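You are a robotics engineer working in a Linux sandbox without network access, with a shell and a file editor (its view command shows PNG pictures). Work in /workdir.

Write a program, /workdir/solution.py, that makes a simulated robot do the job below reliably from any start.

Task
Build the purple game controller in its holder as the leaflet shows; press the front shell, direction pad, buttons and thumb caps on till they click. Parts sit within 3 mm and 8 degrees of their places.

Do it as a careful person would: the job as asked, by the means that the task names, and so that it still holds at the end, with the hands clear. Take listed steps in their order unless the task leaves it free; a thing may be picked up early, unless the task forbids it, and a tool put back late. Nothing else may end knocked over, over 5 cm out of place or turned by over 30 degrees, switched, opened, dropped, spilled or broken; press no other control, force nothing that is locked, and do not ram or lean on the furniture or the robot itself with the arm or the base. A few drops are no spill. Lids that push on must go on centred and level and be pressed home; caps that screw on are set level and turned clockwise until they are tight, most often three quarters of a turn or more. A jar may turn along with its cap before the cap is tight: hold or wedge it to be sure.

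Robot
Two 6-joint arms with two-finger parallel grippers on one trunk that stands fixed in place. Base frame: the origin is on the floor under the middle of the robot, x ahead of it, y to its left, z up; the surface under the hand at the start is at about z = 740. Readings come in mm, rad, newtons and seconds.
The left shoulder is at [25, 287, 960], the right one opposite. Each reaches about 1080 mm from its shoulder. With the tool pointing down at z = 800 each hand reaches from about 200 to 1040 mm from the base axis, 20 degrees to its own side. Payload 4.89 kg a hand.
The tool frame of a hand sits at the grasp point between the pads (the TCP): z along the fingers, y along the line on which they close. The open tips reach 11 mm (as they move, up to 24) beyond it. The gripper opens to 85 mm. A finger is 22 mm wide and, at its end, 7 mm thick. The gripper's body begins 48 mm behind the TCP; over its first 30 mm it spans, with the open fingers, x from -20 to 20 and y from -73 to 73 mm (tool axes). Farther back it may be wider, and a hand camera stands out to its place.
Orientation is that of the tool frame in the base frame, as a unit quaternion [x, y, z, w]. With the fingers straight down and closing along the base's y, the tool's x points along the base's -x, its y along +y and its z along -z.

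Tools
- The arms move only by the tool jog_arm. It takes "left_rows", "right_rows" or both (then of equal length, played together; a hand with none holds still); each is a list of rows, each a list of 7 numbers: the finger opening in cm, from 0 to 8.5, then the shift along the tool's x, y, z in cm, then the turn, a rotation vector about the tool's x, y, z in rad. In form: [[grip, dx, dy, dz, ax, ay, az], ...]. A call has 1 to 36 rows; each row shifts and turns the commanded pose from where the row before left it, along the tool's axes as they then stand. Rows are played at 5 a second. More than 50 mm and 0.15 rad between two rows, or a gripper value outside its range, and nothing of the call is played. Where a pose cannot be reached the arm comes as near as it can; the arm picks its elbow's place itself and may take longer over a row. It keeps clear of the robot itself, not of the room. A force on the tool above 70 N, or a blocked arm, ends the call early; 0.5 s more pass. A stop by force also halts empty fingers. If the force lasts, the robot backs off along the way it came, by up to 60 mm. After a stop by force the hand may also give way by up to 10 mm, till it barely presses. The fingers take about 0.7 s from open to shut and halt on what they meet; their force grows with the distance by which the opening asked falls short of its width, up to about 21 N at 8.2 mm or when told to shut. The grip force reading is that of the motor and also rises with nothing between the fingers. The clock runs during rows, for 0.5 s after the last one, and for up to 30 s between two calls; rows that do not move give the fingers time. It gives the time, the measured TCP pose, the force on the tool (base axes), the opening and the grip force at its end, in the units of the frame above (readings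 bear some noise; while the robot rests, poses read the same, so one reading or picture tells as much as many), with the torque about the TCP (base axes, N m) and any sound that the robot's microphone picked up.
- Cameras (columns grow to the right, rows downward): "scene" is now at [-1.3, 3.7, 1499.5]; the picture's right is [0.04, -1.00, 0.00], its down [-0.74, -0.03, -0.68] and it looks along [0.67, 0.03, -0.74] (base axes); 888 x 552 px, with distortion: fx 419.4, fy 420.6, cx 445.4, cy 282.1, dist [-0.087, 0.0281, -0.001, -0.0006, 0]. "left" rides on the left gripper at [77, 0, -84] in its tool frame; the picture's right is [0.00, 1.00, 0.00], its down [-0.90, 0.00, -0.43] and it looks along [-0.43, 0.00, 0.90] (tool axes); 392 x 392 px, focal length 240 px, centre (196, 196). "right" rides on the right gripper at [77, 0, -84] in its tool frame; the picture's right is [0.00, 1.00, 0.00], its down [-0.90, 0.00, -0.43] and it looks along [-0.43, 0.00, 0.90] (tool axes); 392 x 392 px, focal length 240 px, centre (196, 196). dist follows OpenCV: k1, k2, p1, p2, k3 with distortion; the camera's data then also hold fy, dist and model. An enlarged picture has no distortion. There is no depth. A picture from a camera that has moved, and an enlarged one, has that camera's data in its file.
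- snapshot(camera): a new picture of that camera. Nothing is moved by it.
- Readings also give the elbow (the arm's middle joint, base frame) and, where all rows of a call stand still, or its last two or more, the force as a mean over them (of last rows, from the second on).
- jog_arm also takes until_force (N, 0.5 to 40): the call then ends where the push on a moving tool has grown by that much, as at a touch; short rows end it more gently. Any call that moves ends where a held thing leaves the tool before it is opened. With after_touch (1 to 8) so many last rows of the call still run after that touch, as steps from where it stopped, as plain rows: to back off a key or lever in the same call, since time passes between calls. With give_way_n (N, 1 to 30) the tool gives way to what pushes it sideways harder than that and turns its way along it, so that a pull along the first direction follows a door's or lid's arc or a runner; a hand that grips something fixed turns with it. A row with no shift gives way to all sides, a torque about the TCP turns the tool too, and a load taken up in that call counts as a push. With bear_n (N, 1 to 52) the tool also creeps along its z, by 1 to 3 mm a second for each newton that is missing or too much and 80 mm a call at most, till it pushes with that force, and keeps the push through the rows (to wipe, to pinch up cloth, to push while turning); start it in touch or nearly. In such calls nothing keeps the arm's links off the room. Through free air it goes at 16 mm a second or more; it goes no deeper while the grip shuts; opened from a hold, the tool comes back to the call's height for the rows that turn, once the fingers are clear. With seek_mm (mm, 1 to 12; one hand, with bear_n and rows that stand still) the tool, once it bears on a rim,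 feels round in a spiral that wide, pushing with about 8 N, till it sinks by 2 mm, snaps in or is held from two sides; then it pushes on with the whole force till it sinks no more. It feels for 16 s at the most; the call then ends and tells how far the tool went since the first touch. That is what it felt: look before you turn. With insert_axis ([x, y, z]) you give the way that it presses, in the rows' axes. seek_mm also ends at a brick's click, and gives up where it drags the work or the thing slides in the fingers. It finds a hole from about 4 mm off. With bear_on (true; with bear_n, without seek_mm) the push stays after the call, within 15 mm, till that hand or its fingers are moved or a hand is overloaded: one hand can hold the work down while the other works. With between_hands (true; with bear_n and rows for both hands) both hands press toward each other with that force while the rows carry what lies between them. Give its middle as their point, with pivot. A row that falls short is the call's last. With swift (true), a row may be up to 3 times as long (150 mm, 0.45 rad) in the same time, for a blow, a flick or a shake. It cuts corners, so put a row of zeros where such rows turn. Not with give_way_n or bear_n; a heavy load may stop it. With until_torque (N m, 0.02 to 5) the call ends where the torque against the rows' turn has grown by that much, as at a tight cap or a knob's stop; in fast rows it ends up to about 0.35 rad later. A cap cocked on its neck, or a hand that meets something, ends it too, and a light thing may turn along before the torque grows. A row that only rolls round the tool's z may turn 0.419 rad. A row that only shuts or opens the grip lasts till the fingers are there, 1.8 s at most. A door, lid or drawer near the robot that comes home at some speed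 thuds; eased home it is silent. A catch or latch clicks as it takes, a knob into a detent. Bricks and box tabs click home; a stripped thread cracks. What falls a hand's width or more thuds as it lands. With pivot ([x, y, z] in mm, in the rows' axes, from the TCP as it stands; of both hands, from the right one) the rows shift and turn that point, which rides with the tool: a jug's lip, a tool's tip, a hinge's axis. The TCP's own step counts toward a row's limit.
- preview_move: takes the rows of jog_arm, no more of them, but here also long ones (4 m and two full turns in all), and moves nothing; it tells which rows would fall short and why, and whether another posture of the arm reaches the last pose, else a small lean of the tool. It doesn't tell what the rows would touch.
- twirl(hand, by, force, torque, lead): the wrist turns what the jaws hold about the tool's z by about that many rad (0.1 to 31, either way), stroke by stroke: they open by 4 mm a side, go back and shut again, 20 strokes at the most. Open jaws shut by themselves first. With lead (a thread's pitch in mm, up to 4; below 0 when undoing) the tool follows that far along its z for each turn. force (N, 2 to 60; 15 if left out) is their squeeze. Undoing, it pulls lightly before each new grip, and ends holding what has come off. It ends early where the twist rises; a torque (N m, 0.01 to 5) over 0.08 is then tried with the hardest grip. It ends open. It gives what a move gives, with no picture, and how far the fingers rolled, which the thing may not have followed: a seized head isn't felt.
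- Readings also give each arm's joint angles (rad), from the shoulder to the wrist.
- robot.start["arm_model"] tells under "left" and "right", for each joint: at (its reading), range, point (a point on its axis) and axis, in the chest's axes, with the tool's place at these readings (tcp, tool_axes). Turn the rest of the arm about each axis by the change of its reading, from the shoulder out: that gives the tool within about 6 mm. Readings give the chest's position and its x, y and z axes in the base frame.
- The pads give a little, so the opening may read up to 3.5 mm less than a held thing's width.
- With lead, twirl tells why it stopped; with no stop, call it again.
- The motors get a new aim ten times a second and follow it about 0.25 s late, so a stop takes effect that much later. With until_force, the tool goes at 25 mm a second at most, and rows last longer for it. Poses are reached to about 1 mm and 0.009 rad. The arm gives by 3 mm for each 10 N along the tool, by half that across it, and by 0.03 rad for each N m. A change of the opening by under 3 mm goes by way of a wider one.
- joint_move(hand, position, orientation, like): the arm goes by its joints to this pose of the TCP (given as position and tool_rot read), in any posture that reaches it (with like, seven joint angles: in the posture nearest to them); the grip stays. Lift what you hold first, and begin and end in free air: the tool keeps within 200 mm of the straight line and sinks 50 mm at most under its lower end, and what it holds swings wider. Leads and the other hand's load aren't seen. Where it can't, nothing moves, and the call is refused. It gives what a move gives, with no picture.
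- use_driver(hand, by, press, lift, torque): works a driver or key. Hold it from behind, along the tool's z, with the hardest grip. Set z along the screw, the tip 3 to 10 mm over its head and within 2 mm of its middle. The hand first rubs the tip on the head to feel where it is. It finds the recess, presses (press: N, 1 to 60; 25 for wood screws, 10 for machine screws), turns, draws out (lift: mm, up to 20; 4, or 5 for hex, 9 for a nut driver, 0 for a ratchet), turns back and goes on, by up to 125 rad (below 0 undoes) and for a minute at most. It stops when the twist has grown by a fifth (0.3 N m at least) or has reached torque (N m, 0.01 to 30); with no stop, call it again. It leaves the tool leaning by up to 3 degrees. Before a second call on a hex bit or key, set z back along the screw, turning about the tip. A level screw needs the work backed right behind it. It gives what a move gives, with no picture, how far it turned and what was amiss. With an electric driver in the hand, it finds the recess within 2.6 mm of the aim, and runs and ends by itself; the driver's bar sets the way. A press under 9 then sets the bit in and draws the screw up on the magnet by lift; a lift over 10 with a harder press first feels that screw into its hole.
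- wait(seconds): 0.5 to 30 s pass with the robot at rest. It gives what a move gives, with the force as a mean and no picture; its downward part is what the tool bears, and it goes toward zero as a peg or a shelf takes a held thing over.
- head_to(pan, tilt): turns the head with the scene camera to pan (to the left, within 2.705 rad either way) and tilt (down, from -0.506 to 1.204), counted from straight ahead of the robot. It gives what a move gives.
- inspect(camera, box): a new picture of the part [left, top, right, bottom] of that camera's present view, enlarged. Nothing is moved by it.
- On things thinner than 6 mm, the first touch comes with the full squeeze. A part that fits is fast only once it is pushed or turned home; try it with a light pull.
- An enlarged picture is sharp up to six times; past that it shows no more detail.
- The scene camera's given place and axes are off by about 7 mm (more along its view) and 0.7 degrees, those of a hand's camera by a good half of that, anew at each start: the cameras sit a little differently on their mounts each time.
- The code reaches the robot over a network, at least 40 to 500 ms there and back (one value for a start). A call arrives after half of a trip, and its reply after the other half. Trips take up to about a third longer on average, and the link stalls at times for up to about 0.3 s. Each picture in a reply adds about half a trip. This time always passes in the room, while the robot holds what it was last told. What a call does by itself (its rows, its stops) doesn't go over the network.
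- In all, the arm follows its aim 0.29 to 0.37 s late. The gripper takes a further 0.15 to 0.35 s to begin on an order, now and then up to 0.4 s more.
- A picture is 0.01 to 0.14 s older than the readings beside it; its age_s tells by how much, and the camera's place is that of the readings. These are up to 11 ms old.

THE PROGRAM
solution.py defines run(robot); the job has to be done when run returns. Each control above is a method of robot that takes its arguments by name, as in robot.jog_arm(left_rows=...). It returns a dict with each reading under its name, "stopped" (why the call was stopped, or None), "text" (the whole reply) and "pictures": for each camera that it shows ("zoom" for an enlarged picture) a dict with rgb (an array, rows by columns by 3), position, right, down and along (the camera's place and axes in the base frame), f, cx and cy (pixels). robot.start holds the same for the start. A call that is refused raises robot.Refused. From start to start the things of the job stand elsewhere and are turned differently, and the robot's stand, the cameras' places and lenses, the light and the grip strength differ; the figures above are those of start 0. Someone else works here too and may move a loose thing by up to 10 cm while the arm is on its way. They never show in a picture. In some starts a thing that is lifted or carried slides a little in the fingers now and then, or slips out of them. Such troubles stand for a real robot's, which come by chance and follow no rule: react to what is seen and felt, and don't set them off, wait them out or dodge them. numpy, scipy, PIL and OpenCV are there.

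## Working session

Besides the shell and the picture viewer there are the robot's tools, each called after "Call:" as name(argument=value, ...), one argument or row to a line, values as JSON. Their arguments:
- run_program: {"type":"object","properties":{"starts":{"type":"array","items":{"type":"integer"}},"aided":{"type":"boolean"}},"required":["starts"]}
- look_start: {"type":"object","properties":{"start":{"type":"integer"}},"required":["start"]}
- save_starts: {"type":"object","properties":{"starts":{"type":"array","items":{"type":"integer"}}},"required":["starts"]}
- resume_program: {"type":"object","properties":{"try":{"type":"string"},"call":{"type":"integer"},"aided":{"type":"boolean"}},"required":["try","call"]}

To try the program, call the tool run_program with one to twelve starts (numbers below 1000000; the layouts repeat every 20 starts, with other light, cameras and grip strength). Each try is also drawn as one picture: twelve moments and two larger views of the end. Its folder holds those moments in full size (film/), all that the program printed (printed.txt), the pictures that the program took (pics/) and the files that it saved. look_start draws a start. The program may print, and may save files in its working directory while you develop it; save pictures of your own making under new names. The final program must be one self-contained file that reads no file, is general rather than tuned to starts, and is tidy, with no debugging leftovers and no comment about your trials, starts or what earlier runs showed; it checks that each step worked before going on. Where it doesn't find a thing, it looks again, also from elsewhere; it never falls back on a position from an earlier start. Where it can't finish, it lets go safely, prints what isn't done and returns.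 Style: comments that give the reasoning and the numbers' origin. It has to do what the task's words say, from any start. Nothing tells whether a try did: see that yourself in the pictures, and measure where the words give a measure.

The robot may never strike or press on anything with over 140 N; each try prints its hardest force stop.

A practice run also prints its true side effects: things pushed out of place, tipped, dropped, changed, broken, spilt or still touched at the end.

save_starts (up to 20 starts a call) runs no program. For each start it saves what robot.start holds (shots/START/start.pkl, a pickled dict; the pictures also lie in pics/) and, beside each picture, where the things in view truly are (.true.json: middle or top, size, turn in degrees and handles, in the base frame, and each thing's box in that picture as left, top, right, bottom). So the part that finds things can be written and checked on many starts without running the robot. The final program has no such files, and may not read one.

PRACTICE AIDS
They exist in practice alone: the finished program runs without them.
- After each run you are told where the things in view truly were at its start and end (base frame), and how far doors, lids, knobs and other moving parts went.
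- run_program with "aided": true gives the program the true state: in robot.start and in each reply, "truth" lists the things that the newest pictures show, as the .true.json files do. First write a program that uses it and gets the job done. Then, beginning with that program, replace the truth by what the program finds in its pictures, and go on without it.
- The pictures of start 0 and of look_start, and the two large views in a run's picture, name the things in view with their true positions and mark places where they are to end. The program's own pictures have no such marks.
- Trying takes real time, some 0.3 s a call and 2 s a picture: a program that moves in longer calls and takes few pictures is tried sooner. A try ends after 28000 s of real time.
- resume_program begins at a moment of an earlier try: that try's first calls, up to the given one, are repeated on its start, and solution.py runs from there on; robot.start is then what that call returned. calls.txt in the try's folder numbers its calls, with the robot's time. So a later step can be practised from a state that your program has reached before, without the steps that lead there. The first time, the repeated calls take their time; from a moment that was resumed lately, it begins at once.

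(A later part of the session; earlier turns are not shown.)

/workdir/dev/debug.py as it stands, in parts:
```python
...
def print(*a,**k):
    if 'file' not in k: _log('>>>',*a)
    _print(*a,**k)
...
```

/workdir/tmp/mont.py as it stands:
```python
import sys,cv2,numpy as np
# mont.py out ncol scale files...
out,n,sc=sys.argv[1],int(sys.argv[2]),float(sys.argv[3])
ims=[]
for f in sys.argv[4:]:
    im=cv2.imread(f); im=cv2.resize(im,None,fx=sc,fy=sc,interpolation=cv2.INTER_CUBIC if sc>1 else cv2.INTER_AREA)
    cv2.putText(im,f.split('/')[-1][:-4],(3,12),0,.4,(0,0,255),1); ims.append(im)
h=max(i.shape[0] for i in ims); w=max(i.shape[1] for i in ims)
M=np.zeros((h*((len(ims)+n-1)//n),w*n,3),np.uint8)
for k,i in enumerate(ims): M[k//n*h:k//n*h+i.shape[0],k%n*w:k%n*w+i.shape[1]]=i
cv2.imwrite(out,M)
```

Call:
run_program(
  starts=[40,41,42,44,45,46,47,49,50,51,52,54],
)

```text
start 40: the program ran to its end; ended at 259 s after 156 calls; force stops 0; side effects: none; picture: runs/016_start40/film.png
truly, at the start (base frame, mm): rumble motor middle [762.0, 184.0, 752.0], turned 173.0 degrees; rumble motor middle [906.0, 193.0, 752.0], turned 151.0 degrees; battery pack middle [573.0, 214.0, 744.0], turned -30.0 degrees; stick board middle [628.0, -240.0, 750.0], turned -166.0 degrees; purple front shell middle [827.0, -258.0, 748.0], turned -94.0 degrees; white thumb cap middle [731.0, 95.0, 749.0], turned -82.0 degrees; white thumb cap middle [817.0, 103.0, 749.0], turned -64.0 degrees; direction pad middle [635.0, 57.0, 747.0], turned 98.0 degrees; orange face button middle [699.0, 133.0, 747.0], turned -79.0 degrees; teal face button middle [708.0, -166.0, 747.0], turned -102.0 degrees; pink face button middle [631.0, -36.0, 747.0], turned -49.0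 degrees; yellow face button middle [631.0, -90.0, 747.0], turned -89.0 degrees; white face button middle [674.0, 1.0, 747.0], turned 160.0 degrees; dust washer middle [731.0, 305.0, 761.0], turned -90.0 degrees; shaft cover middle [795.0, 305.0, 764.0], turned -90.0 degrees; peg stand middle [795.0, 305.0, 751.0], turned -90.0 degrees
truly, at the end (base frame, mm): rumble motor middle [767.0, 15.0, 762.0], turned -79.0 degrees; rumble motor middle [609.0, -158.0, 752.0], turned -91.0 degrees; battery pack middle [573.0, 214.0, 744.0], turned -30.0 degrees; stick board middle [628.0, -240.0, 750.0], turned -166.0 degrees; purple front shell middle [827.0, -258.0, 748.0], turned -94.0 degrees; white thumb cap middle [731.0, 95.0, 749.0], turned -82.0 degrees; white thumb cap middle [817.0, 103.0, 749.0], turned -64.0 degrees; direction pad middle [635.0, 57.0, 747.0], turned 98.0 degrees; orange face button middle [699.0, 133.0, 747.0], turned -79.0 degrees; teal face button middle [708.0, -166.0, 747.0], turned -102.0 degrees; pink face button middle [631.0, -36.0, 747.0], turned -49.0 degrees; yellow face button middle [631.0, -90.0, 747.0], turned -89.0 degrees; white face button middle [674.0, 1.0, 747.0], turned 160.0 degrees
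left motor: it does not sit in its place
left motor: the arm stopped in row 4 (left hand): the force on the tool changed by as much as was asked; the commanded pose now lies on the row's line, as far along as the tool got
left motor: the arm stopped in row 5 (right hand): the force on the tool changed by as much as was asked; the commanded pose now lies on the row's line, as far along as the tool got
left motor: the arm stopped in row 4 (right hand): the force on the tool changed by as much as was asked; the commanded pose now lies on the row's line, as far along as the tool got
left motor: the arm stopped in row 5 (right hand): the force on the tool changed by as much as was asked; the commanded pose now lies on the row's line, as far along as the tool got
left motor: the arm stopped in row 4 (right hand): the force on the tool changed by as much as was asked; the commanded pose now lies on the row's line, as far along as the tool got
Stopped: the left motor could not be fitted.
Not done: left motor, right motor, battery, board, front shell, direction pad, white button, yellow button, pink button, teal button, orange button, left thumb cap, right thumb cap

start 41: the program ran to its end; ended at 508 s after 324 calls; force stops 0; side effects: none; picture: runs/016_start41/film.png
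truly, at the start (base frame, mm): rumble motor middle [784.0, 183.0, 752.0], turned 102.0 degrees; rumble motor middle [498.0, 208.0, 752.0], turned -131.0 degrees; battery pack middle [481.0, 315.0, 744.0], turned -171.0 degrees; stick board middle [447.0, 76.0, 750.0], turned -150.0 degrees; purple front shell middle [728.0, -128.0, 748.0], turned -66.0 degrees; white thumb cap middle [724.0, 256.0, 749.0], turned -95.0 degrees; white thumb cap middle [501.0, 264.0, 749.0], turned -54.0 degrees; direction pad middle [571.0, 235.0, 747.0], turned 118.0 degrees; orange face button middle [455.0, 172.0, 747.0], turned -62.0 degrees; teal face button middle [512.0, -1.0, 747.0], turned -14.0 degrees; pink face button middle [515.0, 149.0, 747.0], turned -110.0 degrees; yellow face button middle [555.0, 54.0, 747.0], turned -87.0 degrees; white face button middle [556.0, 147.0, 747.0], turned -72.0 degrees; dust washer middle [581.0, 455.0, 761.0], turned -90.0 degrees; board rest middle [569.0, -100.0, 747.0], turned -90.0 degrees; shaft cover middle [645.0, 455.0, 764.0], turned -90.0 degrees
truly, at the end (base frame, mm): rumble motor middle [617.0, 35.0, 762.0], turned -92.0 degrees; rumble motor middle [617.0, 165.0, 762.0], turned -85.0 degrees; battery pack middle [664.0, 100.0, 752.0], turned -90.0 degrees; stick board middle [665.0, 100.0, 769.0], turned -90.0 degrees; purple front shell middle [647.0, 100.0, 771.0], turned -90.0 degrees; white thumb cap middle [653.0, 123.0, 784.0], turned -96.0 degrees; white thumb cap middle [653.0, 77.0, 782.0], turned -54.0 degrees; direction pad middle [671.0, 149.0, 776.0], turned 179.0 degrees; orange face button middle [683.0, 51.0, 776.0], turned -65.0 degrees; teal face button middle [670.0, 38.0, 776.0], turned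 -17.0 degrees; pink face button middle [658.0, 51.0, 776.0], turned -104.0 degrees; yellow face button middle [670.0, 63.0, 776.0], turned -85.0 degrees; white face button middle [676.0, 100.0, 776.0], turned -75.0 degrees; dust washer middle [581.0, 455.0, 761.0], turned -90.0 degrees; shaft cover middle [645.0, 455.0, 764.0], turned -90.0 degrees; peg stand middle [645.0, 455.0, 751.0], turned -90.0 degrees
left motor: in place
right motor: in place
battery: in place
board: in place
front shell: in place
direction pad: in place
white button: in place
yellow button: in place
pink button: in place
teal button: in place
orange button: in place
left thumb cap: in place
right thumb cap: in place

start 42: the program ran to its end; ended at 536 s after 358 calls; force stops 0; side effects: none; picture: runs/016_start42/film.png
truly, at the start (base frame, mm): rumble motor middle [808.0, 54.0, 752.0], turned -105.0 degrees; rumble motor middle [818.0, 122.0, 752.0], turned 60.0 degrees; battery pack middle [564.0, 322.0, 744.0], turned 76.0 degrees; stick board middle [508.0, 145.0, 750.0], turned -110.0 degrees; purple front shell middle [750.0, -175.0, 748.0], turned 107.0 degrees; white thumb cap middle [762.0, 181.0, 749.0], turned -85.0 degrees; white thumb cap middle [732.0, 221.0, 749.0], turned -90.0 degrees; direction pad middle [588.0, 168.0, 747.0], turned -98.0 degrees; orange face button middle [576.0, 248.0, 747.0], turned -29.0 degrees; teal face button middle [593.0, -68.0, 747.0], turned -56.0 degrees; pink face button middle [637.0, 176.0, 747.0], turned -82.0 degrees; yellow face button middle [574.0, -33.0, 747.0], turned -173.0 degrees; white face button middle [557.0, 41.0, 747.0], turned -76.0 degrees; shaft cover middle [695.0, 405.0, 764.0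], turned -90.0 degrees; dust washer middle [631.0, 405.0, 761.0], turned -90.0 degrees; ball top middle [759.0, 405.0, 764.0], turned -90.0 degrees
truly, at the end (base frame, mm): rumble motor middle [667.0, 115.0, 762.0], turned -87.0 degrees; rumble motor middle [666.0, -15.0, 762.0], turned -117.0 degrees; battery pack middle [714.0, 50.0, 752.0], turned -90.0 degrees; stick board middle [714.0, 50.0, 769.0], turned -90.0 degrees; purple front shell middle [696.0, 50.0, 771.0], turned -90.0 degrees; white thumb cap middle [703.0, 27.0, 782.0], turned -176.0 degrees; white thumb cap middle [703.0, 73.0, 784.0], turned -90.0 degrees; direction pad middle [720.0, 99.0, 776.0], turned -90.0 degrees; orange face button middle [732.0, 1.0, 776.0], turned -29.0 degrees; teal face button middle [720.0, -12.0, 776.0], turned -44.0 degrees; pink face button middle [707.0, 1.0, 776.0], turned -42.0 degrees; yellow face button middle [720.0, 13.0, 776.0], turned -165.0 degrees; white face button middle [726.0, 50.0, 776.0], turned -75.0 degrees; dust washer middle [631.0, 405.0, 761.0], turned -90.0 degrees; arcade stick case middle [695.0, 590.0, 783.0], turned -90.0 degrees; shaft cover middle [695.0, 405.0, 764.0], turned -90.0 degrees
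left motor: in place
right motor: in place
battery: in place
board: in place
front shell: the arm stopped in row 6 (right hand): the force on the tool changed by as much as was asked; the commanded pose now lies on the row's line, as far along as the tool got
front shell: in place
direction pad: in place
white button: in place
yellow button: in place
pink button: in place
teal button: in place
orange button: in place
left thumb cap: in place
right thumb cap: it no longer sits in the fingers as it was gripped
right thumb cap: in place

start 44: the program ran to its end; ended at 624 s after 342 calls; force stops 0; side effects: none; picture: runs/016_start44/film.png
truly, at the start (base frame, mm): rumble motor middle [495.0, 162.0, 752.0], turned 35.0 degrees; rumble motor middle [738.0, 108.0, 752.0], turned 129.0 degrees; battery pack middle [813.0, 149.0, 744.0], turned 31.0 degrees; stick board middle [762.0, -77.0, 750.0], turned 114.0 degrees; purple front shell middle [716.0, -258.0, 748.0], turned 12.0 degrees; white thumb cap middle [686.0, 81.0, 749.0], turned -75.0 degrees; white thumb cap middle [635.0, 139.0, 749.0], turned -55.0 degrees; direction pad middle [509.0, 90.0, 747.0], turned -54.0 degrees; orange face button middle [556.0, 197.0, 747.0], turned -54.0 degrees; teal face button middle [571.0, -179.0, 747.0], turned -70.0 degrees; pink face button middle [600.0, 85.0, 747.0], turned 179.0 degrees; yellow face button middle [524.0, -103.0, 747.0], turned -56.0 degrees; white face button middle [524.0, -69.0, 747.0], turned -128.0 degrees; board rest middle [569.0, -250.0, 747.0], turned -90.0 degrees; dust washer middle [581.0, 305.0, 761.0], turned -90.0 degrees; shaft cover middle [645.0, 305.0, 764.0], turned -90.0 degrees
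truly, at the end (base frame, mm): rumble motor middle [616.0, -115.0, 762.0], turned -91.0 degrees; rumble motor middle [617.0, 15.0, 762.0], turned -92.0 degrees; battery pack middle [664.0, -50.0, 752.0], turned -90.0 degrees; stick board middle [664.0, -50.0, 769.0], turned -90.0 degrees; purple front shell middle [646.0, -50.0, 771.0], turned -90.0 degrees; white thumb cap middle [652.0, -73.0, 782.0], turned 14.0 degrees; white thumb cap middle [653.0, -27.0, 782.0], turned -55.0 degrees; direction pad middle [670.0, -1.0, 776.0], turned -90.0 degrees; orange face button middle [682.0, -99.0, 776.0], turned -50.0 degrees; teal face button middle [669.0, -112.0, 776.0], turned 9.0 degrees; pink face button middle [657.0, -99.0, 776.0], turned -134.0 degrees; yellow face button middle [669.0, -87.0, 776.0], turned -52.0 degrees; white face button middle [676.0, -50.0, 776.0], turned 166.0 degrees; arcade stick case middle [645.0, 490.0, 783.0], turned -90.0 degrees; dust washer middle [581.0, 305.0, 761.0], turned -90.0 degrees; shaft cover middle [645.0, 305.0, 764.0], turned -90.0 degrees
left motor: in place
right motor: it no longer sits in the fingers as it was gripped
right motor: in place
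battery: in place
board: in place
front shell: in place
direction pad: in place
white button: in place
yellow button: in place
pink button: in place
teal button: in place
orange button: in place
left thumb cap: in place
right thumb cap: in place

start 45: the program ran to its end; ended at 283 s after 151 calls; force stops 0; side effects: none; picture: runs/016_start45/film.png
truly, at the start (base frame, mm): rumble motor middle [696.0, 320.0, 752.0], turned 116.0 degrees; rumble motor middle [833.0, -27.0, 752.0], turned 66.0 degrees; battery pack middle [818.0, 121.0, 744.0], turned -134.0 degrees; stick board middle [551.0, -138.0, 750.0], turned -98.0 degrees; purple front shell middle [768.0, -137.0, 748.0], turned -12.0 degrees; white thumb cap middle [700.0, 196.0, 749.0], turned -71.0 degrees; white thumb cap middle [728.0, 256.0, 749.0], turned -84.0 degrees; direction pad middle [634.0, 184.0, 747.0], turned -95.0 degrees; orange face button middle [560.0, 175.0, 747.0], turned -126.0 degrees; teal face button middle [554.0, 31.0, 747.0], turned -101.0 degrees; pink face button middle [561.0, 114.0, 747.0], turned -71.0 degrees; yellow face button middle [624.0, -64.0, 747.0], turned -106.0 degrees; white face button middle [602.0, 5.0, 747.0], turned -82.0 degrees; dust washer middle [631.0, 405.0, 761.0], turned -90.0 degrees; shaft cover middle [695.0, 405.0, 764.0], turned -90.0 degrees; ball top middle [759.0, 405.0, 764.0], turned -90.0 degrees
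truly, at the end (base frame, mm): rumble motor middle [667.0, 115.0, 762.0], turned -87.0 degrees; rumble motor middle [667.0, -14.0, 762.0], turned -98.0 degrees; battery pack middle [818.0, 121.0, 744.0], turned -134.0 degrees; stick board middle [551.0, -138.0, 750.0], turned -98.0 degrees; purple front shell middle [768.0, -137.0, 748.0], turned -12.0 degrees; white thumb cap middle [700.0, 196.0, 749.0], turned -71.0 degrees; white thumb cap middle [728.0, 256.0, 749.0], turned -84.0 degrees; direction pad middle [634.0, 184.0, 747.0], turned -95.0 degrees; orange face button middle [560.0, 175.0, 747.0], turned -126.0 degrees; teal face button middle [554.0, 31.0, 747.0], turned -101.0 degrees; pink face button middle [561.0, 114.0, 747.0], turned -71.0 degrees; yellow face button middle [624.0, -64.0, 747.0], turned -106.0 degrees; white face button middle [602.0, 5.0, 747.0], turned -82.0 degrees; dust washer middle [631.0, 405.0, 761.0], turned -90.0 degrees; arcade stick case middle [695.0, 590.0, 783.0], turned -90.0 degrees; shaft cover middle [695.0, 405.0, 764.0], turned -90.0 degrees
left motor: in place
right motor: it does not sit in its place
right motor: it does not lie where it was seen before
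right motor: it does not lie where it was seen before
right motor: it does not lie where it was seen before
right motor: it does not lie where it was seen before
right motor: it does not lie where it was seen before
Stopped: the right motor could not be fitted.
Not done: right motor, battery, board, front shell, direction pad, white button, yellow button, pink button, teal button, orange button, left thumb cap, right thumb cap

start 46: the program ran to its end; ended at 649 s after 345 calls; force stops 0; side effects: none; picture: runs/016_start46/film.png
truly, at the start (base frame, mm): rumble motor middle [694.0, -102.0, 752.0], turned 150.0 degrees; rumble motor middle [677.0, 319.0, 752.0], turned -89.0 degrees; battery pack middle [484.0, 196.0, 744.0], turned -166.0 degrees; stick board middle [511.0, -63.0, 750.0], turned -45.0 degrees; purple front shell middle [748.0, -189.0, 748.0], turned -2.0 degrees; white thumb cap middle [818.0, 170.0, 749.0], turned -10.0 degrees; white thumb cap middle [751.0, 226.0, 749.0], turned 12.0 degrees; direction pad middle [505.0, 53.0, 747.0], turned -103.0 degrees; orange face button middle [549.0, 205.0, 747.0], turned -20.0 degrees; teal face button middle [624.0, -75.0, 747.0], turned -74.0 degrees; pink face button middle [711.0, 188.0, 747.0], turned -121.0 degrees; yellow face button middle [592.0, -53.0, 747.0], turned -82.0 degrees; white face button middle [596.0, 52.0, 747.0], turned -118.0 degrees; dust washer middle [631.0, 405.0, 761.0], turned -90.0 degrees; board rest middle [619.0, -150.0, 747.0], turned -90.0 degrees; shaft cover middle [695.0, 405.0, 764.0], turned -90.0 degrees
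truly, at the end (base frame, mm): rumble motor middle [668.0, 115.0, 762.0], turned -87.0 degrees; battery pack middle [715.0, 49.0, 752.0], turned -90.0 degrees; stick board middle [715.0, 49.0, 769.0], turned -90.0 degrees; purple front shell middle [697.0, 49.0, 771.0], turned -90.0 degrees; white thumb cap middle [704.0, 72.0, 782.0], turned -11.0 degrees; white thumb cap middle [704.0, 26.0, 782.0], turned 13.0 degrees; direction pad middle [721.0, 98.0, 776.0], turned -90.0 degrees; orange face button middle [733.0, 0.0, 776.0], turned -14.0 degrees; teal face button middle [721.0, -12.0, 776.0], turned -148.0 degrees; pink face button middle [708.0, 0.0, 776.0], turned -62.0 degrees; yellow face button middle [721.0, 13.0, 776.0], turned -73.0 degrees; white face button middle [727.0, 49.0, 776.0], turned -116.0 degrees; dust washer middle [631.0, 405.0, 761.0], turned -90.0 degrees; arcade stick case middle [695.0, 590.0, 783.0], turned -90.0 degrees; shaft cover middle [695.0, 405.0, 764.0], turned -90.0 degrees; peg stand middle [695.0, 405.0, 751.0], turned -90.0 degrees
left motor: it does not lie where it was seen before
left motor: in place
right motor: in place
battery: in place
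board: in place
front shell: in place
direction pad: in place
white button: in place
yellow button: in place
pink button: in place
teal button: in place
orange button: in place
left thumb cap: in place
right thumb cap: in place

start 47: the program ran to its end; ended at 522 s after 308 calls; force stops 0; side effects: none; picture: runs/016_start47/film.png
truly, at the start (base frame, mm): rumble motor middle [519.0, 38.0, 752.0], turned 97.0 degrees; rumble motor middle [808.0, -56.0, 752.0], turned 18.0 degrees; battery pack middle [793.0, 45.0, 744.0], turned 129.0 degrees; stick board middle [474.0, -127.0, 759.0], turned 128.0 degrees; purple front shell middle [738.0, -321.0, 748.0], turned -68.0 degrees; white thumb cap middle [726.0, 81.0, 749.0], turned -88.0 degrees; white thumb cap middle [657.0, 33.0, 749.0], turned -107.0 degrees; direction pad middle [600.0, 49.0, 747.0], turned -85.0 degrees; orange face button middle [686.0, 107.0, 747.0], turned -102.0 degrees; teal face button middle [578.0, -74.0, 747.0], turned 175.0 degrees; pink face button middle [584.0, -134.0, 747.0], turned -94.0 degrees; yellow face button middle [500.0, -80.0, 747.0], turned 114.0 degrees; white face button middle [621.0, -9.0, 747.0], turned 98.0 degrees; shaft cover middle [695.0, 255.0, 764.0], turned -90.0 degrees; dust washer middle [631.0, 255.0, 761.0], turned -90.0 degrees; board rest middle [535.0, -185.0, 747.0], turned -76.0 degrees
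truly, at the end (base frame, mm): rumble motor middle [666.0, -164.0, 762.0], turned -89.0 degrees; rumble motor middle [666.0, -34.0, 762.0], turned -91.0 degrees; battery pack middle [713.0, -99.0, 752.0], turned -89.0 degrees; stick board middle [474.0, -127.0, 759.0], turned 128.0 degrees; purple front shell middle [400.0, -1.0, 748.0], turned -90.0 degrees; white thumb cap middle [726.0, 81.0, 749.0], turned -88.0 degrees; white thumb cap middle [657.0, 33.0, 749.0], turned -107.0 degrees; direction pad middle [600.0, 49.0, 747.0], turned -85.0 degrees; orange face button middle [686.0, 107.0, 747.0], turned -102.0 degrees; teal face button middle [578.0, -74.0, 747.0], turned 175.0 degrees; pink face button middle [584.0, -134.0, 747.0], turned -94.0 degrees; yellow face button middle [500.0, -80.0, 747.0], turned 114.0 degrees; white face button middle [621.0, -9.0, 747.0], turned 98.0 degrees; arcade stick case middle [695.0, 440.0, 783.0], turned -90.0 degrees; dust washer middle [631.0, 255.0, 761.0], turned -90.0 degrees; board rest middle [535.0, -185.0, 747.0], turned -76.0 degrees
left motor: in place
right motor: in place
battery: in place
board: the arm stopped in row 9 (right hand): the held thing left the tool; the commanded pose is now the measured one
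board: it is not in sight
board: it is not in sight
board: it is not in sight
board: it is not in sight
board: it is not in sight
Stopped: the board could not be fitted.
Not done: board, front shell, direction pad, white button, yellow button, pink button, teal button, orange button, left thumb cap, right thumb cap

start 49: the program ran to its end; ended at 623 s after 349 calls; force stops 0; side effects: none; picture: runs/016_start49/film.png
truly, at the start (base frame, mm): rumble motor middle [756.0, 182.0, 752.0], turned -117.0 degrees; rumble motor middle [422.0, 173.0, 752.0], turned 74.0 degrees; battery pack middle [817.0, 264.0, 744.0], turned -130.0 degrees; stick board middle [485.0, -273.0, 750.0], turned 32.0 degrees; purple front shell middle [730.0, -171.0, 748.0], turned -109.0 degrees; white thumb cap middle [688.0, 199.0, 749.0], turned -97.0 degrees; white thumb cap middle [671.0, 262.0, 749.0], turned -75.0 degrees; direction pad middle [532.0, 141.0, 747.0], turned -95.0 degrees; orange face button middle [567.0, 262.0, 747.0], turned -100.0 degrees; teal face button middle [511.0, 42.0, 747.0], turned 59.0 degrees; pink face button middle [512.0, 84.0, 747.0], turned -87.0 degrees; yellow face button middle [501.0, -40.0, 747.0], turned -64.0 degrees; white face button middle [546.0, 47.0, 747.0], turned -85.0 degrees; ball top middle [709.0, 405.0, 764.0], turned -90.0 degrees; shaft cover middle [645.0, 405.0, 764.0], turned -90.0 degrees; peg stand middle [645.0, 405.0, 751.0], turned -90.0 degrees
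truly, at the end (base frame, mm): rumble motor middle [616.0, 115.0, 762.0], turned -94.0 degrees; battery pack middle [664.0, 51.0, 752.0], turned -90.0 degrees; stick board middle [664.0, 50.0, 769.0], turned -90.0 degrees; purple front shell middle [646.0, 50.0, 771.0], turned -90.0 degrees; white thumb cap middle [653.0, 73.0, 782.0], turned -98.0 degrees; white thumb cap middle [653.0, 27.0, 784.0], turned -75.0 degrees; direction pad middle [670.0, 99.0, 776.0], turned -90.0 degrees; orange face button middle [682.0, 1.0, 776.0], turned -106.0 degrees; teal face button middle [670.0, -11.0, 776.0], turned 58.0 degrees; pink face button middle [657.0, 1.0, 776.0], turned -82.0 degrees; yellow face button middle [670.0, 14.0, 776.0], turned -104.0 degrees; white face button middle [676.0, 50.0, 776.0], turned -80.0 degrees; dust washer middle [581.0, 405.0, 761.0], turned -90.0 degrees; arcade stick case middle [645.0, 590.0, 783.0], turned -90.0 degrees; shaft cover middle [645.0, 405.0, 764.0], turned -90.0 degrees; peg stand middle [645.0, 405.0, 751.0], turned -90.0 degrees
left motor: in place
right motor: it no longer sits in the fingers as it was gripped
right motor: in place
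battery: in place
board: in place
front shell: in place
direction pad: in place
white button: in place
yellow button: in place
pink button: in place
teal button: in place
orange button: in place
left thumb cap: in place
right thumb cap: in place

start 50: the program ran to its end; ended at 203 s after 133 calls; force stops 0; side effects: none; picture: runs/016_start50/film.png
truly, at the start (base frame, mm): rumble motor middle [481.0, 148.0, 752.0], turned -98.0 degrees; rumble motor middle [624.0, 194.0, 752.0], turned 74.0 degrees; battery pack middle [433.0, -105.0, 744.0], turned -61.0 degrees; stick board middle [533.0, -327.0, 750.0], turned -5.0 degrees; purple front shell middle [711.0, -245.0, 748.0], turned 131.0 degrees; white thumb cap middle [508.0, -18.0, 749.0], turned -99.0 degrees; white thumb cap middle [686.0, 164.0, 749.0], turned -73.0 degrees; direction pad middle [500.0, 52.0, 747.0], turned -55.0 degrees; orange face button middle [551.0, 129.0, 747.0], turned -58.0 degrees; teal face button middle [555.0, -87.0, 747.0], turned -93.0 degrees; pink face button middle [545.0, 77.0, 747.0], turned -114.0 degrees; yellow face button middle [530.0, -167.0, 747.0], turned -117.0 degrees; white face button middle [602.0, 81.0, 747.0], turned -58.0 degrees; board rest middle [569.0, -250.0, 747.0], turned -90.0 degrees; dust washer middle [581.0, 305.0, 761.0], turned -90.0 degrees; shaft cover middle [645.0, 305.0, 764.0], turned -90.0 degrees
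truly, at the end (base frame, mm): rumble motor middle [545.0, 267.0, 751.0], turned -60.0 degrees; rumble motor middle [617.0, 15.0, 762.0], turned -83.0 degrees; battery pack middle [433.0, -105.0, 744.0], turned -61.0 degrees; stick board middle [533.0, -327.0, 750.0], turned -5.0 degrees; purple front shell middle [711.0, -245.0, 748.0], turned 131.0 degrees; white thumb cap middle [508.0, -18.0, 749.0], turned -99.0 degrees; white thumb cap middle [686.0, 164.0, 749.0], turned -73.0 degrees; direction pad middle [500.0, 52.0, 747.0], turned -55.0 degrees; orange face button middle [551.0, 129.0, 747.0], turned -58.0 degrees; teal face button middle [555.0, -87.0, 747.0], turned -93.0 degrees; pink face button middle [545.0, 77.0, 747.0], turned -114.0 degrees; yellow face button middle [530.0, -167.0, 747.0], turned -117.0 degrees; white face button middle [602.0, 81.0, 747.0], turned -58.0 degrees; arcade stick case middle [645.0, 490.0, 783.0], turned -90.0 degrees; dust washer middle [581.0, 305.0, 761.0], turned -90.0 degrees; shaft cover middle [645.0, 305.0, 764.0], turned -90.0 degrees
left motor: it does not sit in its place
left motor: the arm stopped in row 4 (left hand): the force on the tool changed by as much as was asked; the commanded pose now lies on the row's line, as far along as the tool got
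left motor: the arm stopped in row 4 (left hand): the force on the tool changed by as much as was asked; the commanded pose now lies on the row's line, as far along as the tool got
left motor: the arm stopped in row 4 (left hand): the force on the tool changed by as much as was asked; the commanded pose now lies on the row's line, as far along as the tool got
left motor: the arm stopped in row 4 (left hand): the force on the tool changed by as much as was asked; the commanded pose now lies on the row's line, as far along as the tool got
Stopped: the arm stopped in row 12 (left hand): the held thing left the tool; the commanded pose is now the measured one.
Not done: left motor, right motor, battery, board, front shell, direction pad, white button, yellow button, pink button, teal button, orange button, left thumb cap, right thumb cap

start 51: the program ran to its end; ended at 640 s after 381 calls; force stops 0; side effects: none; picture: runs/016_start51/film.png
truly, at the start (base frame, mm): rumble motor middle [394.0, 180.0, 752.0], turned -133.0 degrees; rumble motor middle [735.0, 199.0, 752.0], turned 124.0 degrees; battery pack middle [438.0, 37.0, 744.0], turned 27.0 degrees; stick board middle [523.0, 46.0, 758.0], turned 121.0 degrees; purple front shell middle [689.0, -215.0, 748.0], turned 75.0 degrees; white thumb cap middle [723.0, 145.0, 749.0], turned -71.0 degrees; white thumb cap middle [662.0, 247.0, 749.0], turned 65.0 degrees; direction pad middle [536.0, 146.0, 747.0], turned -102.0 degrees; orange face button middle [539.0, 209.0, 747.0], turned 39.0 degrees; teal face button middle [524.0, -39.0, 747.0], turned -85.0 degrees; pink face button middle [652.0, 161.0, 747.0], turned -102.0 degrees; yellow face button middle [548.0, -116.0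, 747.0], turned -86.0 degrees; ball top middle [709.0, 355.0, 764.0], turned -90.0 degrees; shaft cover middle [645.0, 355.0, 764.0], turned -90.0 degrees; peg stand middle [645.0, 355.0, 751.0], turned -90.0 degrees; dust washer middle [581.0, 355.0, 761.0], turned -90.0 degrees
truly, at the end (base frame, mm): rumble motor middle [616.0, 66.0, 762.0], turned -91.0 degrees; stick board middle [663.0, 0.0, 769.0], turned -90.0 degrees; purple front shell middle [646.0, 0.0, 771.0], turned -90.0 degrees; white thumb cap middle [651.0, -23.0, 782.0], turned -71.0 degrees; white thumb cap middle [651.0, 23.0, 782.0], turned 65.0 degrees; direction pad middle [669.0, 49.0, 776.0], turned -91.0 degrees; teal face button middle [669.0, -61.0, 776.0], turned -82.0 degrees; pink face button middle [656.0, -49.0, 776.0], turned -106.0 degrees; yellow face button middle [669.0, -36.0, 776.0], turned -170.0 degrees; white face button middle [675.0, 0.0, 776.0], turned -89.0 degrees; arcade stick case middle [645.0, 540.0, 783.0], turned -90.0 degrees; dust washer middle [581.0, 355.0, 761.0], turned -90.0 degrees; shaft cover middle [645.0, 355.0, 764.0], turned -90.0 degrees; peg stand middle [645.0, 355.0, 751.0], turned -90.0 degrees; ball top middle [709.0, 355.0, 764.0], turned -90.0 degrees; yellow cloth middle [735.0, -588.0, 758.0], its own corners [[666.0, -526.0, 741.0], [718.0, -600.0, 741.0], [754.0, -719.0, 743.0], [805.0, -479.0, 741.0]], 33% lying open
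left motor: in place
right motor: in place
battery: in place
board: in place
front shell: in place
direction pad: in place
white button: it does not lie where it was seen before
white button: the fingers closed to 0.0 mm, not to its 12 mm
white button: in place
yellow button: in place
pink button: in place
teal button: in place
orange button: it no longer sits in the fingers as it was gripped
orange button: in place
left thumb cap: in place
right thumb cap: in place

start 52: the program ran to its end; ended at 552 s after 347 calls; force stops 0; side effects: none; picture: runs/016_start52/film.png
truly, at the start (base frame, mm): rumble motor middle [769.0, -95.0, 752.0], turned -119.0 degrees; rumble motor middle [486.0, 143.0, 752.0], turned -135.0 degrees; battery pack middle [770.0, 90.0, 744.0], turned -169.0 degrees; stick board middle [448.0, -75.0, 750.0], turned -17.0 degrees; purple front shell middle [690.0, -206.0, 748.0], turned 177.0 degrees; white thumb cap middle [625.0, 154.0, 749.0], turned -80.0 degrees; white thumb cap middle [707.0, 137.0, 749.0], turned 114.0 degrees; direction pad middle [546.0, 119.0, 747.0], turned -107.0 degrees; orange face button middle [439.0, 147.0, 747.0], turned 136.0 degrees; teal face button middle [497.0, -4.0, 747.0], turned -107.0 degrees; pink face button middle [538.0, -31.0, 747.0], turned 176.0 degrees; yellow face button middle [538.0, -134.0, 747.0], turned -97.0 degrees; white face button middle [552.0, 6.0, 747.0], turned -88.0 degrees; board rest middle [569.0, -200.0, 747.0], turned -90.0 degrees; dust washer middle [581.0, 355.0, 761.0], turned -90.0 degrees; shaft cover middle [645.0, 355.0, 764.0], turned -90.0 degrees
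truly, at the end (base frame, mm): rumble motor middle [617.0, 65.0, 762.0], turned -89.0 degrees; rumble motor middle [618.0, -65.0, 762.0], turned -89.0 degrees; battery pack middle [665.0, 0.0, 752.0], turned -89.0 degrees; stick board middle [665.0, 0.0, 769.0], turned -90.0 degrees; purple front shell middle [647.0, 0.0, 771.0], turned -89.0 degrees; white thumb cap middle [654.0, -23.0, 782.0], turned -78.0 degrees; white thumb cap middle [654.0, 23.0, 782.0], turned 65.0 degrees; direction pad middle [670.0, 49.0, 776.0], turned -89.0 degrees; orange face button middle [684.0, -48.0, 776.0], turned 135.0 degrees; teal face button middle [671.0, -61.0, 776.0], turned -104.0 degrees; pink face button middle [659.0, -49.0, 776.0], turned 174.0 degrees; yellow face button middle [671.0, -36.0, 776.0], turned -57.0 degrees; white face button middle [677.0, 1.0, 776.0], turned -86.0 degrees; arcade stick case middle [645.0, 540.0, 783.0], turned -90.0 degrees; dust washer middle [581.0, 355.0, 761.0], turned -90.0 degrees; shaft cover middle [645.0, 355.0, 764.0], turned -90.0 degrees
left motor: in place
right motor: in place
battery: in place
board: in place
front shell: the arm stopped in row 1 (right hand): the held thing left the tool; the commanded pose is now the measured one
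front shell: in place
direction pad: in place
white button: in place
yellow button: in place
pink button: in place
teal button: in place
orange button: in place
left thumb cap: in place
right thumb cap: in place

start 54: the program ran to its end; ended at 569 s after 373 calls; force stops 0; side effects: none; picture: runs/016_start54/film.png
truly, at the start (base frame, mm): rumble motor middle [598.0, -198.0, 752.0], turned -112.0 degrees; rumble motor middle [554.0, 227.0, 752.0], turned 85.0 degrees; battery pack middle [838.0, 175.0, 744.0], turned -22.0 degrees; stick board middle [413.0, -212.0, 759.0], turned -11.0 degrees; purple front shell middle [682.0, -290.0, 748.0], turned -88.0 degrees; white thumb cap middle [756.0, -31.0, 749.0], turned -86.0 degrees; white thumb cap middle [699.0, 84.0, 749.0], turned -98.0 degrees; direction pad middle [482.0, -3.0, 747.0], turned 116.0 degrees; orange face button middle [688.0, 191.0, 747.0], turned -45.0 degrees; teal face button middle [543.0, -102.0, 747.0], turned -62.0 degrees; pink face button middle [578.0, 87.0, 747.0], turned -68.0 degrees; yellow face button middle [532.0, -186.0, 747.0], turned -86.0 degrees; white face button middle [540.0, -49.0, 747.0], turned -93.0 degrees; dust washer middle [581.0, 305.0, 761.0], turned -90.0 degrees; shaft cover middle [645.0, 305.0, 764.0], turned -90.0 degrees; peg stand middle [645.0, 305.0, 751.0], turned -90.0 degrees
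truly, at the end (base frame, mm): rumble motor middle [616.0, -115.0, 762.0], turned -90.0 degrees; rumble motor middle [616.0, 15.0, 762.0], turned -85.0 degrees; battery pack middle [664.0, -50.0, 752.0], turned -89.0 degrees; stick board middle [664.0, -50.0, 769.0], turned -90.0 degrees; purple front shell middle [646.0, -50.0, 771.0], turned -90.0 degrees; white thumb cap middle [652.0, -73.0, 782.0], turned -56.0 degrees; white thumb cap middle [652.0, -27.0, 782.0], turned -39.0 degrees; direction pad middle [670.0, -1.0, 776.0], turned 90.0 degrees; orange face button middle [681.0, -99.0, 776.0], turned -44.0 degrees; teal face button middle [669.0, -111.0, 776.0], turned -63.0 degrees; pink face button middle [656.0, -99.0, 776.0], turned -75.0 degrees; yellow face button middle [669.0, -87.0, 776.0], turned -82.0 degrees; white face button middle [675.0, -50.0, 776.0], turned -119.0 degrees; arcade stick case middle [645.0, 490.0, 783.0], turned -90.0 degrees; dust washer middle [581.0, 305.0, 761.0], turned -90.0 degrees; shaft cover middle [645.0, 305.0, 764.0], turned -90.0 degrees
left motor: in place
right motor: it no longer sits in the fingers as it was gripped
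right motor: in place
battery: in place
board: in place
front shell: in place
direction pad: in place
white button: in place
yellow button: in place
pink button: the fingers closed to 0.0 mm, not to its 12 mm
pink button: in place
teal button: in place
orange button: in place
left thumb cap: in place
right thumb cap: in place
```

```bash
cd /workdir; for s in 40 42 45 50; do echo == $s; head -32 runs/016_start$s/log.txt | cut -c1-200 | grep -v stock; done
```

```text
== 40
[25 26.3] calib [796.05 -49.38 740.15] yaw -89.8 tilt 0.1 0.94 [0.74 3.11 2.14]
[38 48.4] calib [796.16 -49.87 740.18] yaw -89.9 tilt 0.1 0.88 [-3.82  1.14 -3.58]
[38 48.4] plan left motor left yaw 6 room [36.12]
[40 56.3] measure locate 0.70 d(tool) [ 0.26 -0.58 -0.  ] [ 0.  -0.  13.4] [762.53 183.23 740.  ] yaw 157.3 tilt 0.0
[40 56.3] plan left motor left yaw 7 room [36.52]
[47 68.6] check_grasp fit 0.73 d(tool) [ 0.5  -0.11 -0.  ] [-0.  -0.  -3.7] 
[48 68.6] check_holder fit 0.95 d(tool) [ 0.28 -0.17 -0.  ] [-0.  0. -0.] 
[53 76.4] bear 3 [-64.74 -29.08  12.74] yaw -0.2 tilt 0.0 [-0.4 -0.4 -0.2]
[56 79.7] check_seated fit 0.66 d(tool) [ 0.19  0.18 -0.  ] [ 0.  -0.  -8.8] 
[56 79.7] >>> left motor: it does not sit in its place
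[68 85.0] plan left motor left yaw -1 room [17.12]
[70 95.6] measure locate 0.68 d(tool) [ 0.11 -0.31  0.  ] [-0.1  0.   9.8] [906.17 192.64 740.  ] yaw 139.2 tilt 0.0
[70 95.6] plan left motor left yaw 4 room [14.12]
[77 108.3] check_grasp fit 0.78 d(tool) [-0.31 -0.06 -0.  ] [-0. -0. -1.] 
[78 108.3] check_holder fit 0.95 d(tool) [ 0.24  0.17 -0.  ] [-0. -0. -0.] 
[80 111.2] STOP stopped in row 4 (left hand): the force on the tool changed by as much as was asked; the commanded pose now lies on the row's line, as far along as the tool got [768.1  13.5 812.7]
[80 111.2] >>> left motor: the arm stopped in row 4 (left hand): the force on the tool changed by as much as was asked; the commanded pose now lies on the row's line, as far along as the tool got
[84 126.5] bear 3 [ 110.39 -184.99   -0.36] yaw 44.9 tilt 0.0 [-1.3  0.8  3.4]
[86 130.4] plan left motor right yaw 0 room [19.13]
[89 139.4] measure locate 0.80 d(tool) [-1.57 -1.17  0.  ] [ -0.   -0.  -10.7] [ 611.57 -161.17  740.  ] yaw -34.2 tilt 0.0
[89 139.4] plan left motor right yaw -4 room [17.94]
[96 151.2] check_grasp fit 0.88 d(tool) [-0.09  0.03 -0.01] [ 0.  -0.   0.5] 
[97 151.2] check_holder fit 0.75 d(tool) [ 0.05  0.07 -0.  ] [-0.  -0.  -0.2] 
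[99 154.2] STOP stopped in row 5 (right hand): the force on the tool changed by as much as was asked; the commanded pose now lies on the row's line, as far along as the tool got [767.8  15.3 812.7]
[99 154.2] >>> left motor: the arm stopped in row 5 (right hand): the force on the tool changed by as much as was asked; the commanded pose now lies on the row's line, as far along as the tool got
[102 163.2] bear 3 [ 108.77 -187.25   -0.26] yaw -0.0 tilt 0.0 [ 0.  -1.   2.6]
[104 166.8] plan left motor right yaw 0 room [18.94]
[106 169.6] measure locate 0.83 d(tool) [ 0.29  0.45 -0.  ] [-0.  -0.  -1.1] [ 609.7  -159.55  740.  ] yaw -88.7 tilt 0.0
[106 169.6] plan left motor right yaw 1 room [19.74]
[113 181.3] check_grasp fit 0.87 d(tool) [ 0.02 -0.05 -0.01] [ 0.  -0.  -0.3] 
== 42
[25 27.1] calib [695.97  49.78 740.03] yaw -89.9 tilt 0.0 0.94 [-0.94  4.35  0.24]
[38 48.6] calib [695.94  49.9  740.21] yaw -90.0 tilt 0.0 0.93 [-0.88  4.6  -5.31]
[38 48.6] plan left motor left yaw -44 room [6.8]
[40 57.8] measure locate 0.85 d(tool) [ 0.19 -0.7   0.  ] [-0.   0.   2.7] [807.73  54.22 740.  ] yaw -106.3 tilt 0.0
[40 57.8] plan left motor left yaw -46 room [4.8]
[47 68.6] check_grasp fit 0.90 d(tool) [-0.18 -0.09 -0.01] [-0.  -0.  -0.1] 
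[48 68.6] check_holder fit 0.67 d(tool) [-0.41 -0.17 -0.  ] [ 0.  -0.  -0.1] 
[53 76.3] bear 3 [-65.09 -29.05  12.43] yaw -0.1 tilt 0.0 [-1.   0.   0.5]
[56 79.5] check_seated fit 0.82 d(tool) [ 0.61 -0.06  0.  ] [ 0.   0.  -2.4] 
[56 79.5] >>> left motor: in place
[56 79.5] plan right motor left yaw -15 room [20.74]
[58 81.7] measure locate 0.73 d(tool) [ 0.66 -1.07 -0.01] [ -0.2   0.2 -25.6] [818.02 121.81 740.  ] yaw 85.2 tilt 0.0
[58 81.7] plan right motor left yaw -5 room [7.06]
[65 95.8] check_grasp fit 0.77 d(tool) [ 0.13 -0.1   0.  ] [ 0.  -0.  -1.8] 
[66 95.8] check_holder fit 0.93 d(tool) [-0.07 -0.46 -0.  ] [-0.  -0.   0.1] 
[71 103.3] bear 3 [ 65.11 -28.95  13.04] yaw -0.1 tilt 0.0 [0.5 0.5 0.2]
[74 106.5] check_seated fit 0.72 d(tool) [ 0.06  0.02 -0.  ] [-0.   0.  -4.2] 
[74 106.5] >>> right motor: in place
[74 106.5] plan battery left yaw -14 room [13.93]
[76 111.8] measure locate 0.96 d(tool) [-0.56 -0.87 -0.  ] [-0.  0. -0.] [564.37 321.97 740.  ] yaw 76.3 tilt 0.0
[76 111.8] plan battery left yaw -14 room [12.93]
[83 125.0] check_grasp fit 0.93 d(tool) [ 0.09 -0.03 -0.  ] [ 0.  -0.  -0.3] 
[84 125.0] check_holder fit 0.83 d(tool) [-0.11  0.08 -0.  ] [-0. -0.  0.] 
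[89 132.3] bear 3 [-0.13 17.76  8.3 ] yaw 0.3 tilt 0.0 [-0.1  0.1  2.5]
[92 135.7] check_seated fit 0.89 d(tool) [0.3  0.04 0.  ] [ 0.  -0.  -0.2] 
[92 135.7] >>> battery: in place
[92 135.7] plan board left yaw -20 room [39.1]
[94 140.9] measure locate 0.99 d(tool) [-0.36  0.78 -0.  ] [0.  0.  0.1] [508.35 144.77 740.  ] yaw -110.1 tilt 0.0
[94 140.9] measure locate_propped 0.99 d(tool) [-0.35  0.77 -0.03] [-0.1 -0.1  0. ] [508.34 144.76 740.02] yaw -110.0 tilt 0.2
[94 140.9] plan board left yaw -20 room [36.7]
[101 152.7] check_grasp fit 0.95 d(tool) [ 0.45 -0.09  0.01] [0.  0.  0.2] 
== 45
[25 37.4] calib [695.83  49.89 740.36] yaw -89.7 tilt 0.0 0.92 [0.74 2.8  2.77]
[38 64.6] calib [696.19  50.09 740.37] yaw -89.9 tilt 0.1 0.92 [-2.46  0.12 -5.93]
[38 64.6] plan left motor left yaw -19 room [16.72]
[40 74.8] measure locate 0.74 d(tool) [-0.8  -0.21  0.  ] [0.  0.  6.9] [696.47 320.3  740.  ] yaw 108.7 tilt 0.0
[40 74.8] plan left motor left yaw -26 room [18.12]
[47 90.9] check_grasp fit 0.83 d(tool) [ 0.31 -0.16 -0.  ] [-0. -0. -6.] 
[48 90.9] check_holder fit 0.96 d(tool) [ 0.17 -0.14 -0.  ] [-0.  0. -0.] 
[53 101.2] bear 3 [-64.68 -28.97  12.76] yaw 0.0 tilt 0.0 [ 0.   0.6 -0.7]
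[56 105.1] check_seated fit 0.68 d(tool) [-0.18 -0.   -0.  ] [-0.   0.   0.1] 
[56 105.1] >>> left motor: in place
[56 105.1] plan right motor left yaw 7 room [5.39]
[58 110.2] measure locate 0.74 d(tool) [ 1.07  0.24 -0.01] [-0.   0.  -3.2] [832.78 -26.28 740.  ] yaw 69.8 tilt 0.0
[58 110.2] plan right motor left yaw 55 room [7.12]
[65 127.4] check_grasp fit 0.79 d(tool) [-0.31  0.   -0.01] [ 0.   0.  -2.7] 
[66 127.4] check_holder fit 0.97 d(tool) [ 0.42 -0.44  0.01] [0. 0. 0.] 
[71 138.0] bear 3 [ 65.04 -28.96  12.66] yaw -0.3 tilt 0.0 [-0.1 -0.8  0.2]
[74 141.7] check_seated fit 0.74 d(tool) [ 0.77  0.3  -0.01] [0.  0.1 7.4] 
[74 141.7] >>> right motor: it does not sit in its place
[86 148.4] plan right motor right yaw 56 room [9.79]
[88 165.8] measure locate 0.08 d(tool) [-14.71   9.65   0.01] [   0.1    0.4 -131.2] [310.78 439.39 740.  ] yaw -8.0 tilt 0.0
[88 165.8] >>> right motor: it does not lie where it was seen before
[101 175.5] plan right motor right yaw -54 room [10.79]
[103 193.1] measure locate 0.08 d(tool) [-12.98  12.94  -0.11] [ -0.5   0.6 130.1] [331.05 422.87 740.  ] yaw -63.8 tilt 0.0
[103 193.1] >>> right motor: it does not lie where it was seen before
[116 202.8] plan right motor right yaw -52 room [7.99]
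[118 219.8] measure locate 0.03 d(tool) [-15.1  -13.39   0.07] [ 0.4 -0.  94.6] [309.37 401.73 740.  ] yaw 123.6 tilt 0.0
[118 219.8] >>> right motor: it does not lie where it was seen before
== 50
[25 26.9] calib [646.42 -49.78 739.83] yaw -90.1 tilt 0.0 0.94 [ 1.9  -0.26 -0.03]
[38 49.0] calib [646.06 -50.2  740.  ] yaw -89.9 tilt 0.1 0.91 [-0.8  -1.41 -2.17]
[38 49.0] plan left motor left yaw -0 room [38.77]
[40 57.6] measure locate 0.83 d(tool) [-0.3  -0.85 -0.  ] [-0.  -0.   1.1] [624.22 193.74 740.  ] yaw 73.5 tilt 0.0
[40 57.6] plan left motor left yaw -1 room [38.58]
[47 71.1] check_grasp fit 0.78 d(tool) [-0.62  0.14 -0.01] [0.  0.  2.8] 
[48 71.1] check_holder fit 0.93 d(tool) [ 0.11 -0.08 -0.  ] [ 0.  0. -0.] 
[53 78.7] bear 3 [-65.21 -28.77  13.78] yaw 0.1 tilt 0.0 [1.1 0.3 0. ]
[56 81.9] check_seated fit 0.76 d(tool) [-0.18  0.18  0.  ] [-0.1  0.1 -7.4] 
[56 81.9] >>> left motor: it does not sit in its place
[68 88.6] plan left motor left yaw 8 room [7.8]
[70 97.9] measure locate 0.91 d(tool) [-0.45 -0.54 -0.01] [-0.  -0.   0.4] [481.38 147.7  740.  ] yaw -97.2 tilt 0.0
[70 97.9] plan left motor left yaw 8 room [8.4]
[77 109.1] check_grasp fit 0.90 d(tool) [ 0.03  0.06 -0.02] [ 0.   0.  -1.3] 
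[78 109.1] check_holder fit 0.81 d(tool) [-0.44 -0.56  0.  ] [-0. -0. -0.] 
[80 112.2] STOP stopped in row 4 (left hand): the force on the tool changed by as much as was asked; the commanded pose now lies on the row's line, as far along as the tool got [619.1  13.8 812.7]
[80 112.2] >>> left motor: the arm stopped in row 4 (left hand): the force on the tool changed by as much as was asked; the commanded pose now lies on the row's line, as far along as the tool got
[83 120.5] bear 3 [-140.45  103.47    0.39] yaw -0.3 tilt 0.0 [0.1 0.  3.7]
[85 124.3] plan left motor left yaw 0 room [29.77]
[87 125.8] measure locate 0.73 d(tool) [ 0.03  0.22 -0.  ] [ 0.  -0.   1.8] [749.97  90.22 740.  ] yaw -91.6 tilt 0.0
[87 125.8] plan left motor left yaw -2 room [28.8]
[94 136.9] check_grasp fit 0.87 d(tool) [ 0.2   0.1  -0.01] [-0. -0.  0.] 
[95 136.9] check_holder fit 0.77 d(tool) [0.12 0.1  0.  ] [-0.  -0.   0.1] 
[97 139.9] STOP stopped in row 4 (left hand): the force on the tool changed by as much as was asked; the commanded pose now lies on the row's line, as far along as the tool got [619.3  14.4 812.8]
[97 139.9] >>> left motor: the arm stopped in row 4 (left hand): the force on the tool changed by as much as was asked; the commanded pose now lies on the row's line, as far along as the tool got
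[100 148.2] bear 3 [-138.34  103.5     0.28] yaw -0.1 tilt 0.0 [-1.2  0.2  4. ]
[102 152.1] plan left motor left yaw 0 room [29.77]
[104 154.0] measure locate 0.80 d(tool) [-0.23 -2.28 -0.  ] [ 0. -0.  1.] [750.24  87.72 740.  ] yaw -90.9 tilt 0.0
[104 154.0] plan left motor left yaw -1 room [28.56]
[111 164.9] check_grasp fit 0.92 d(tool) [-1.12  0.1  -0.02] [-0.  -0.  -0.6] 
```

```bash
cd /workdir && python3 tmp/mont.py tmp/m.png 3 1 runs/016_start40/o040_measure.jpg runs/016_start40/o047_check_grasp.jpg runs/016_start40/o056_check_seated.jpg runs/016_start42/o058_measure.jpg runs/016_start42/o065_check_grasp.jpg runs/016_start42/o074_check_seated.jpg; python3 -c "
from PIL import Image; print(Image.open('/workdir/tmp/m.png').size, Image.open('/workdir/runs/016_start40/o040_measure.jpg').size)"
```

```text
(1176, 784) (392, 392)
```

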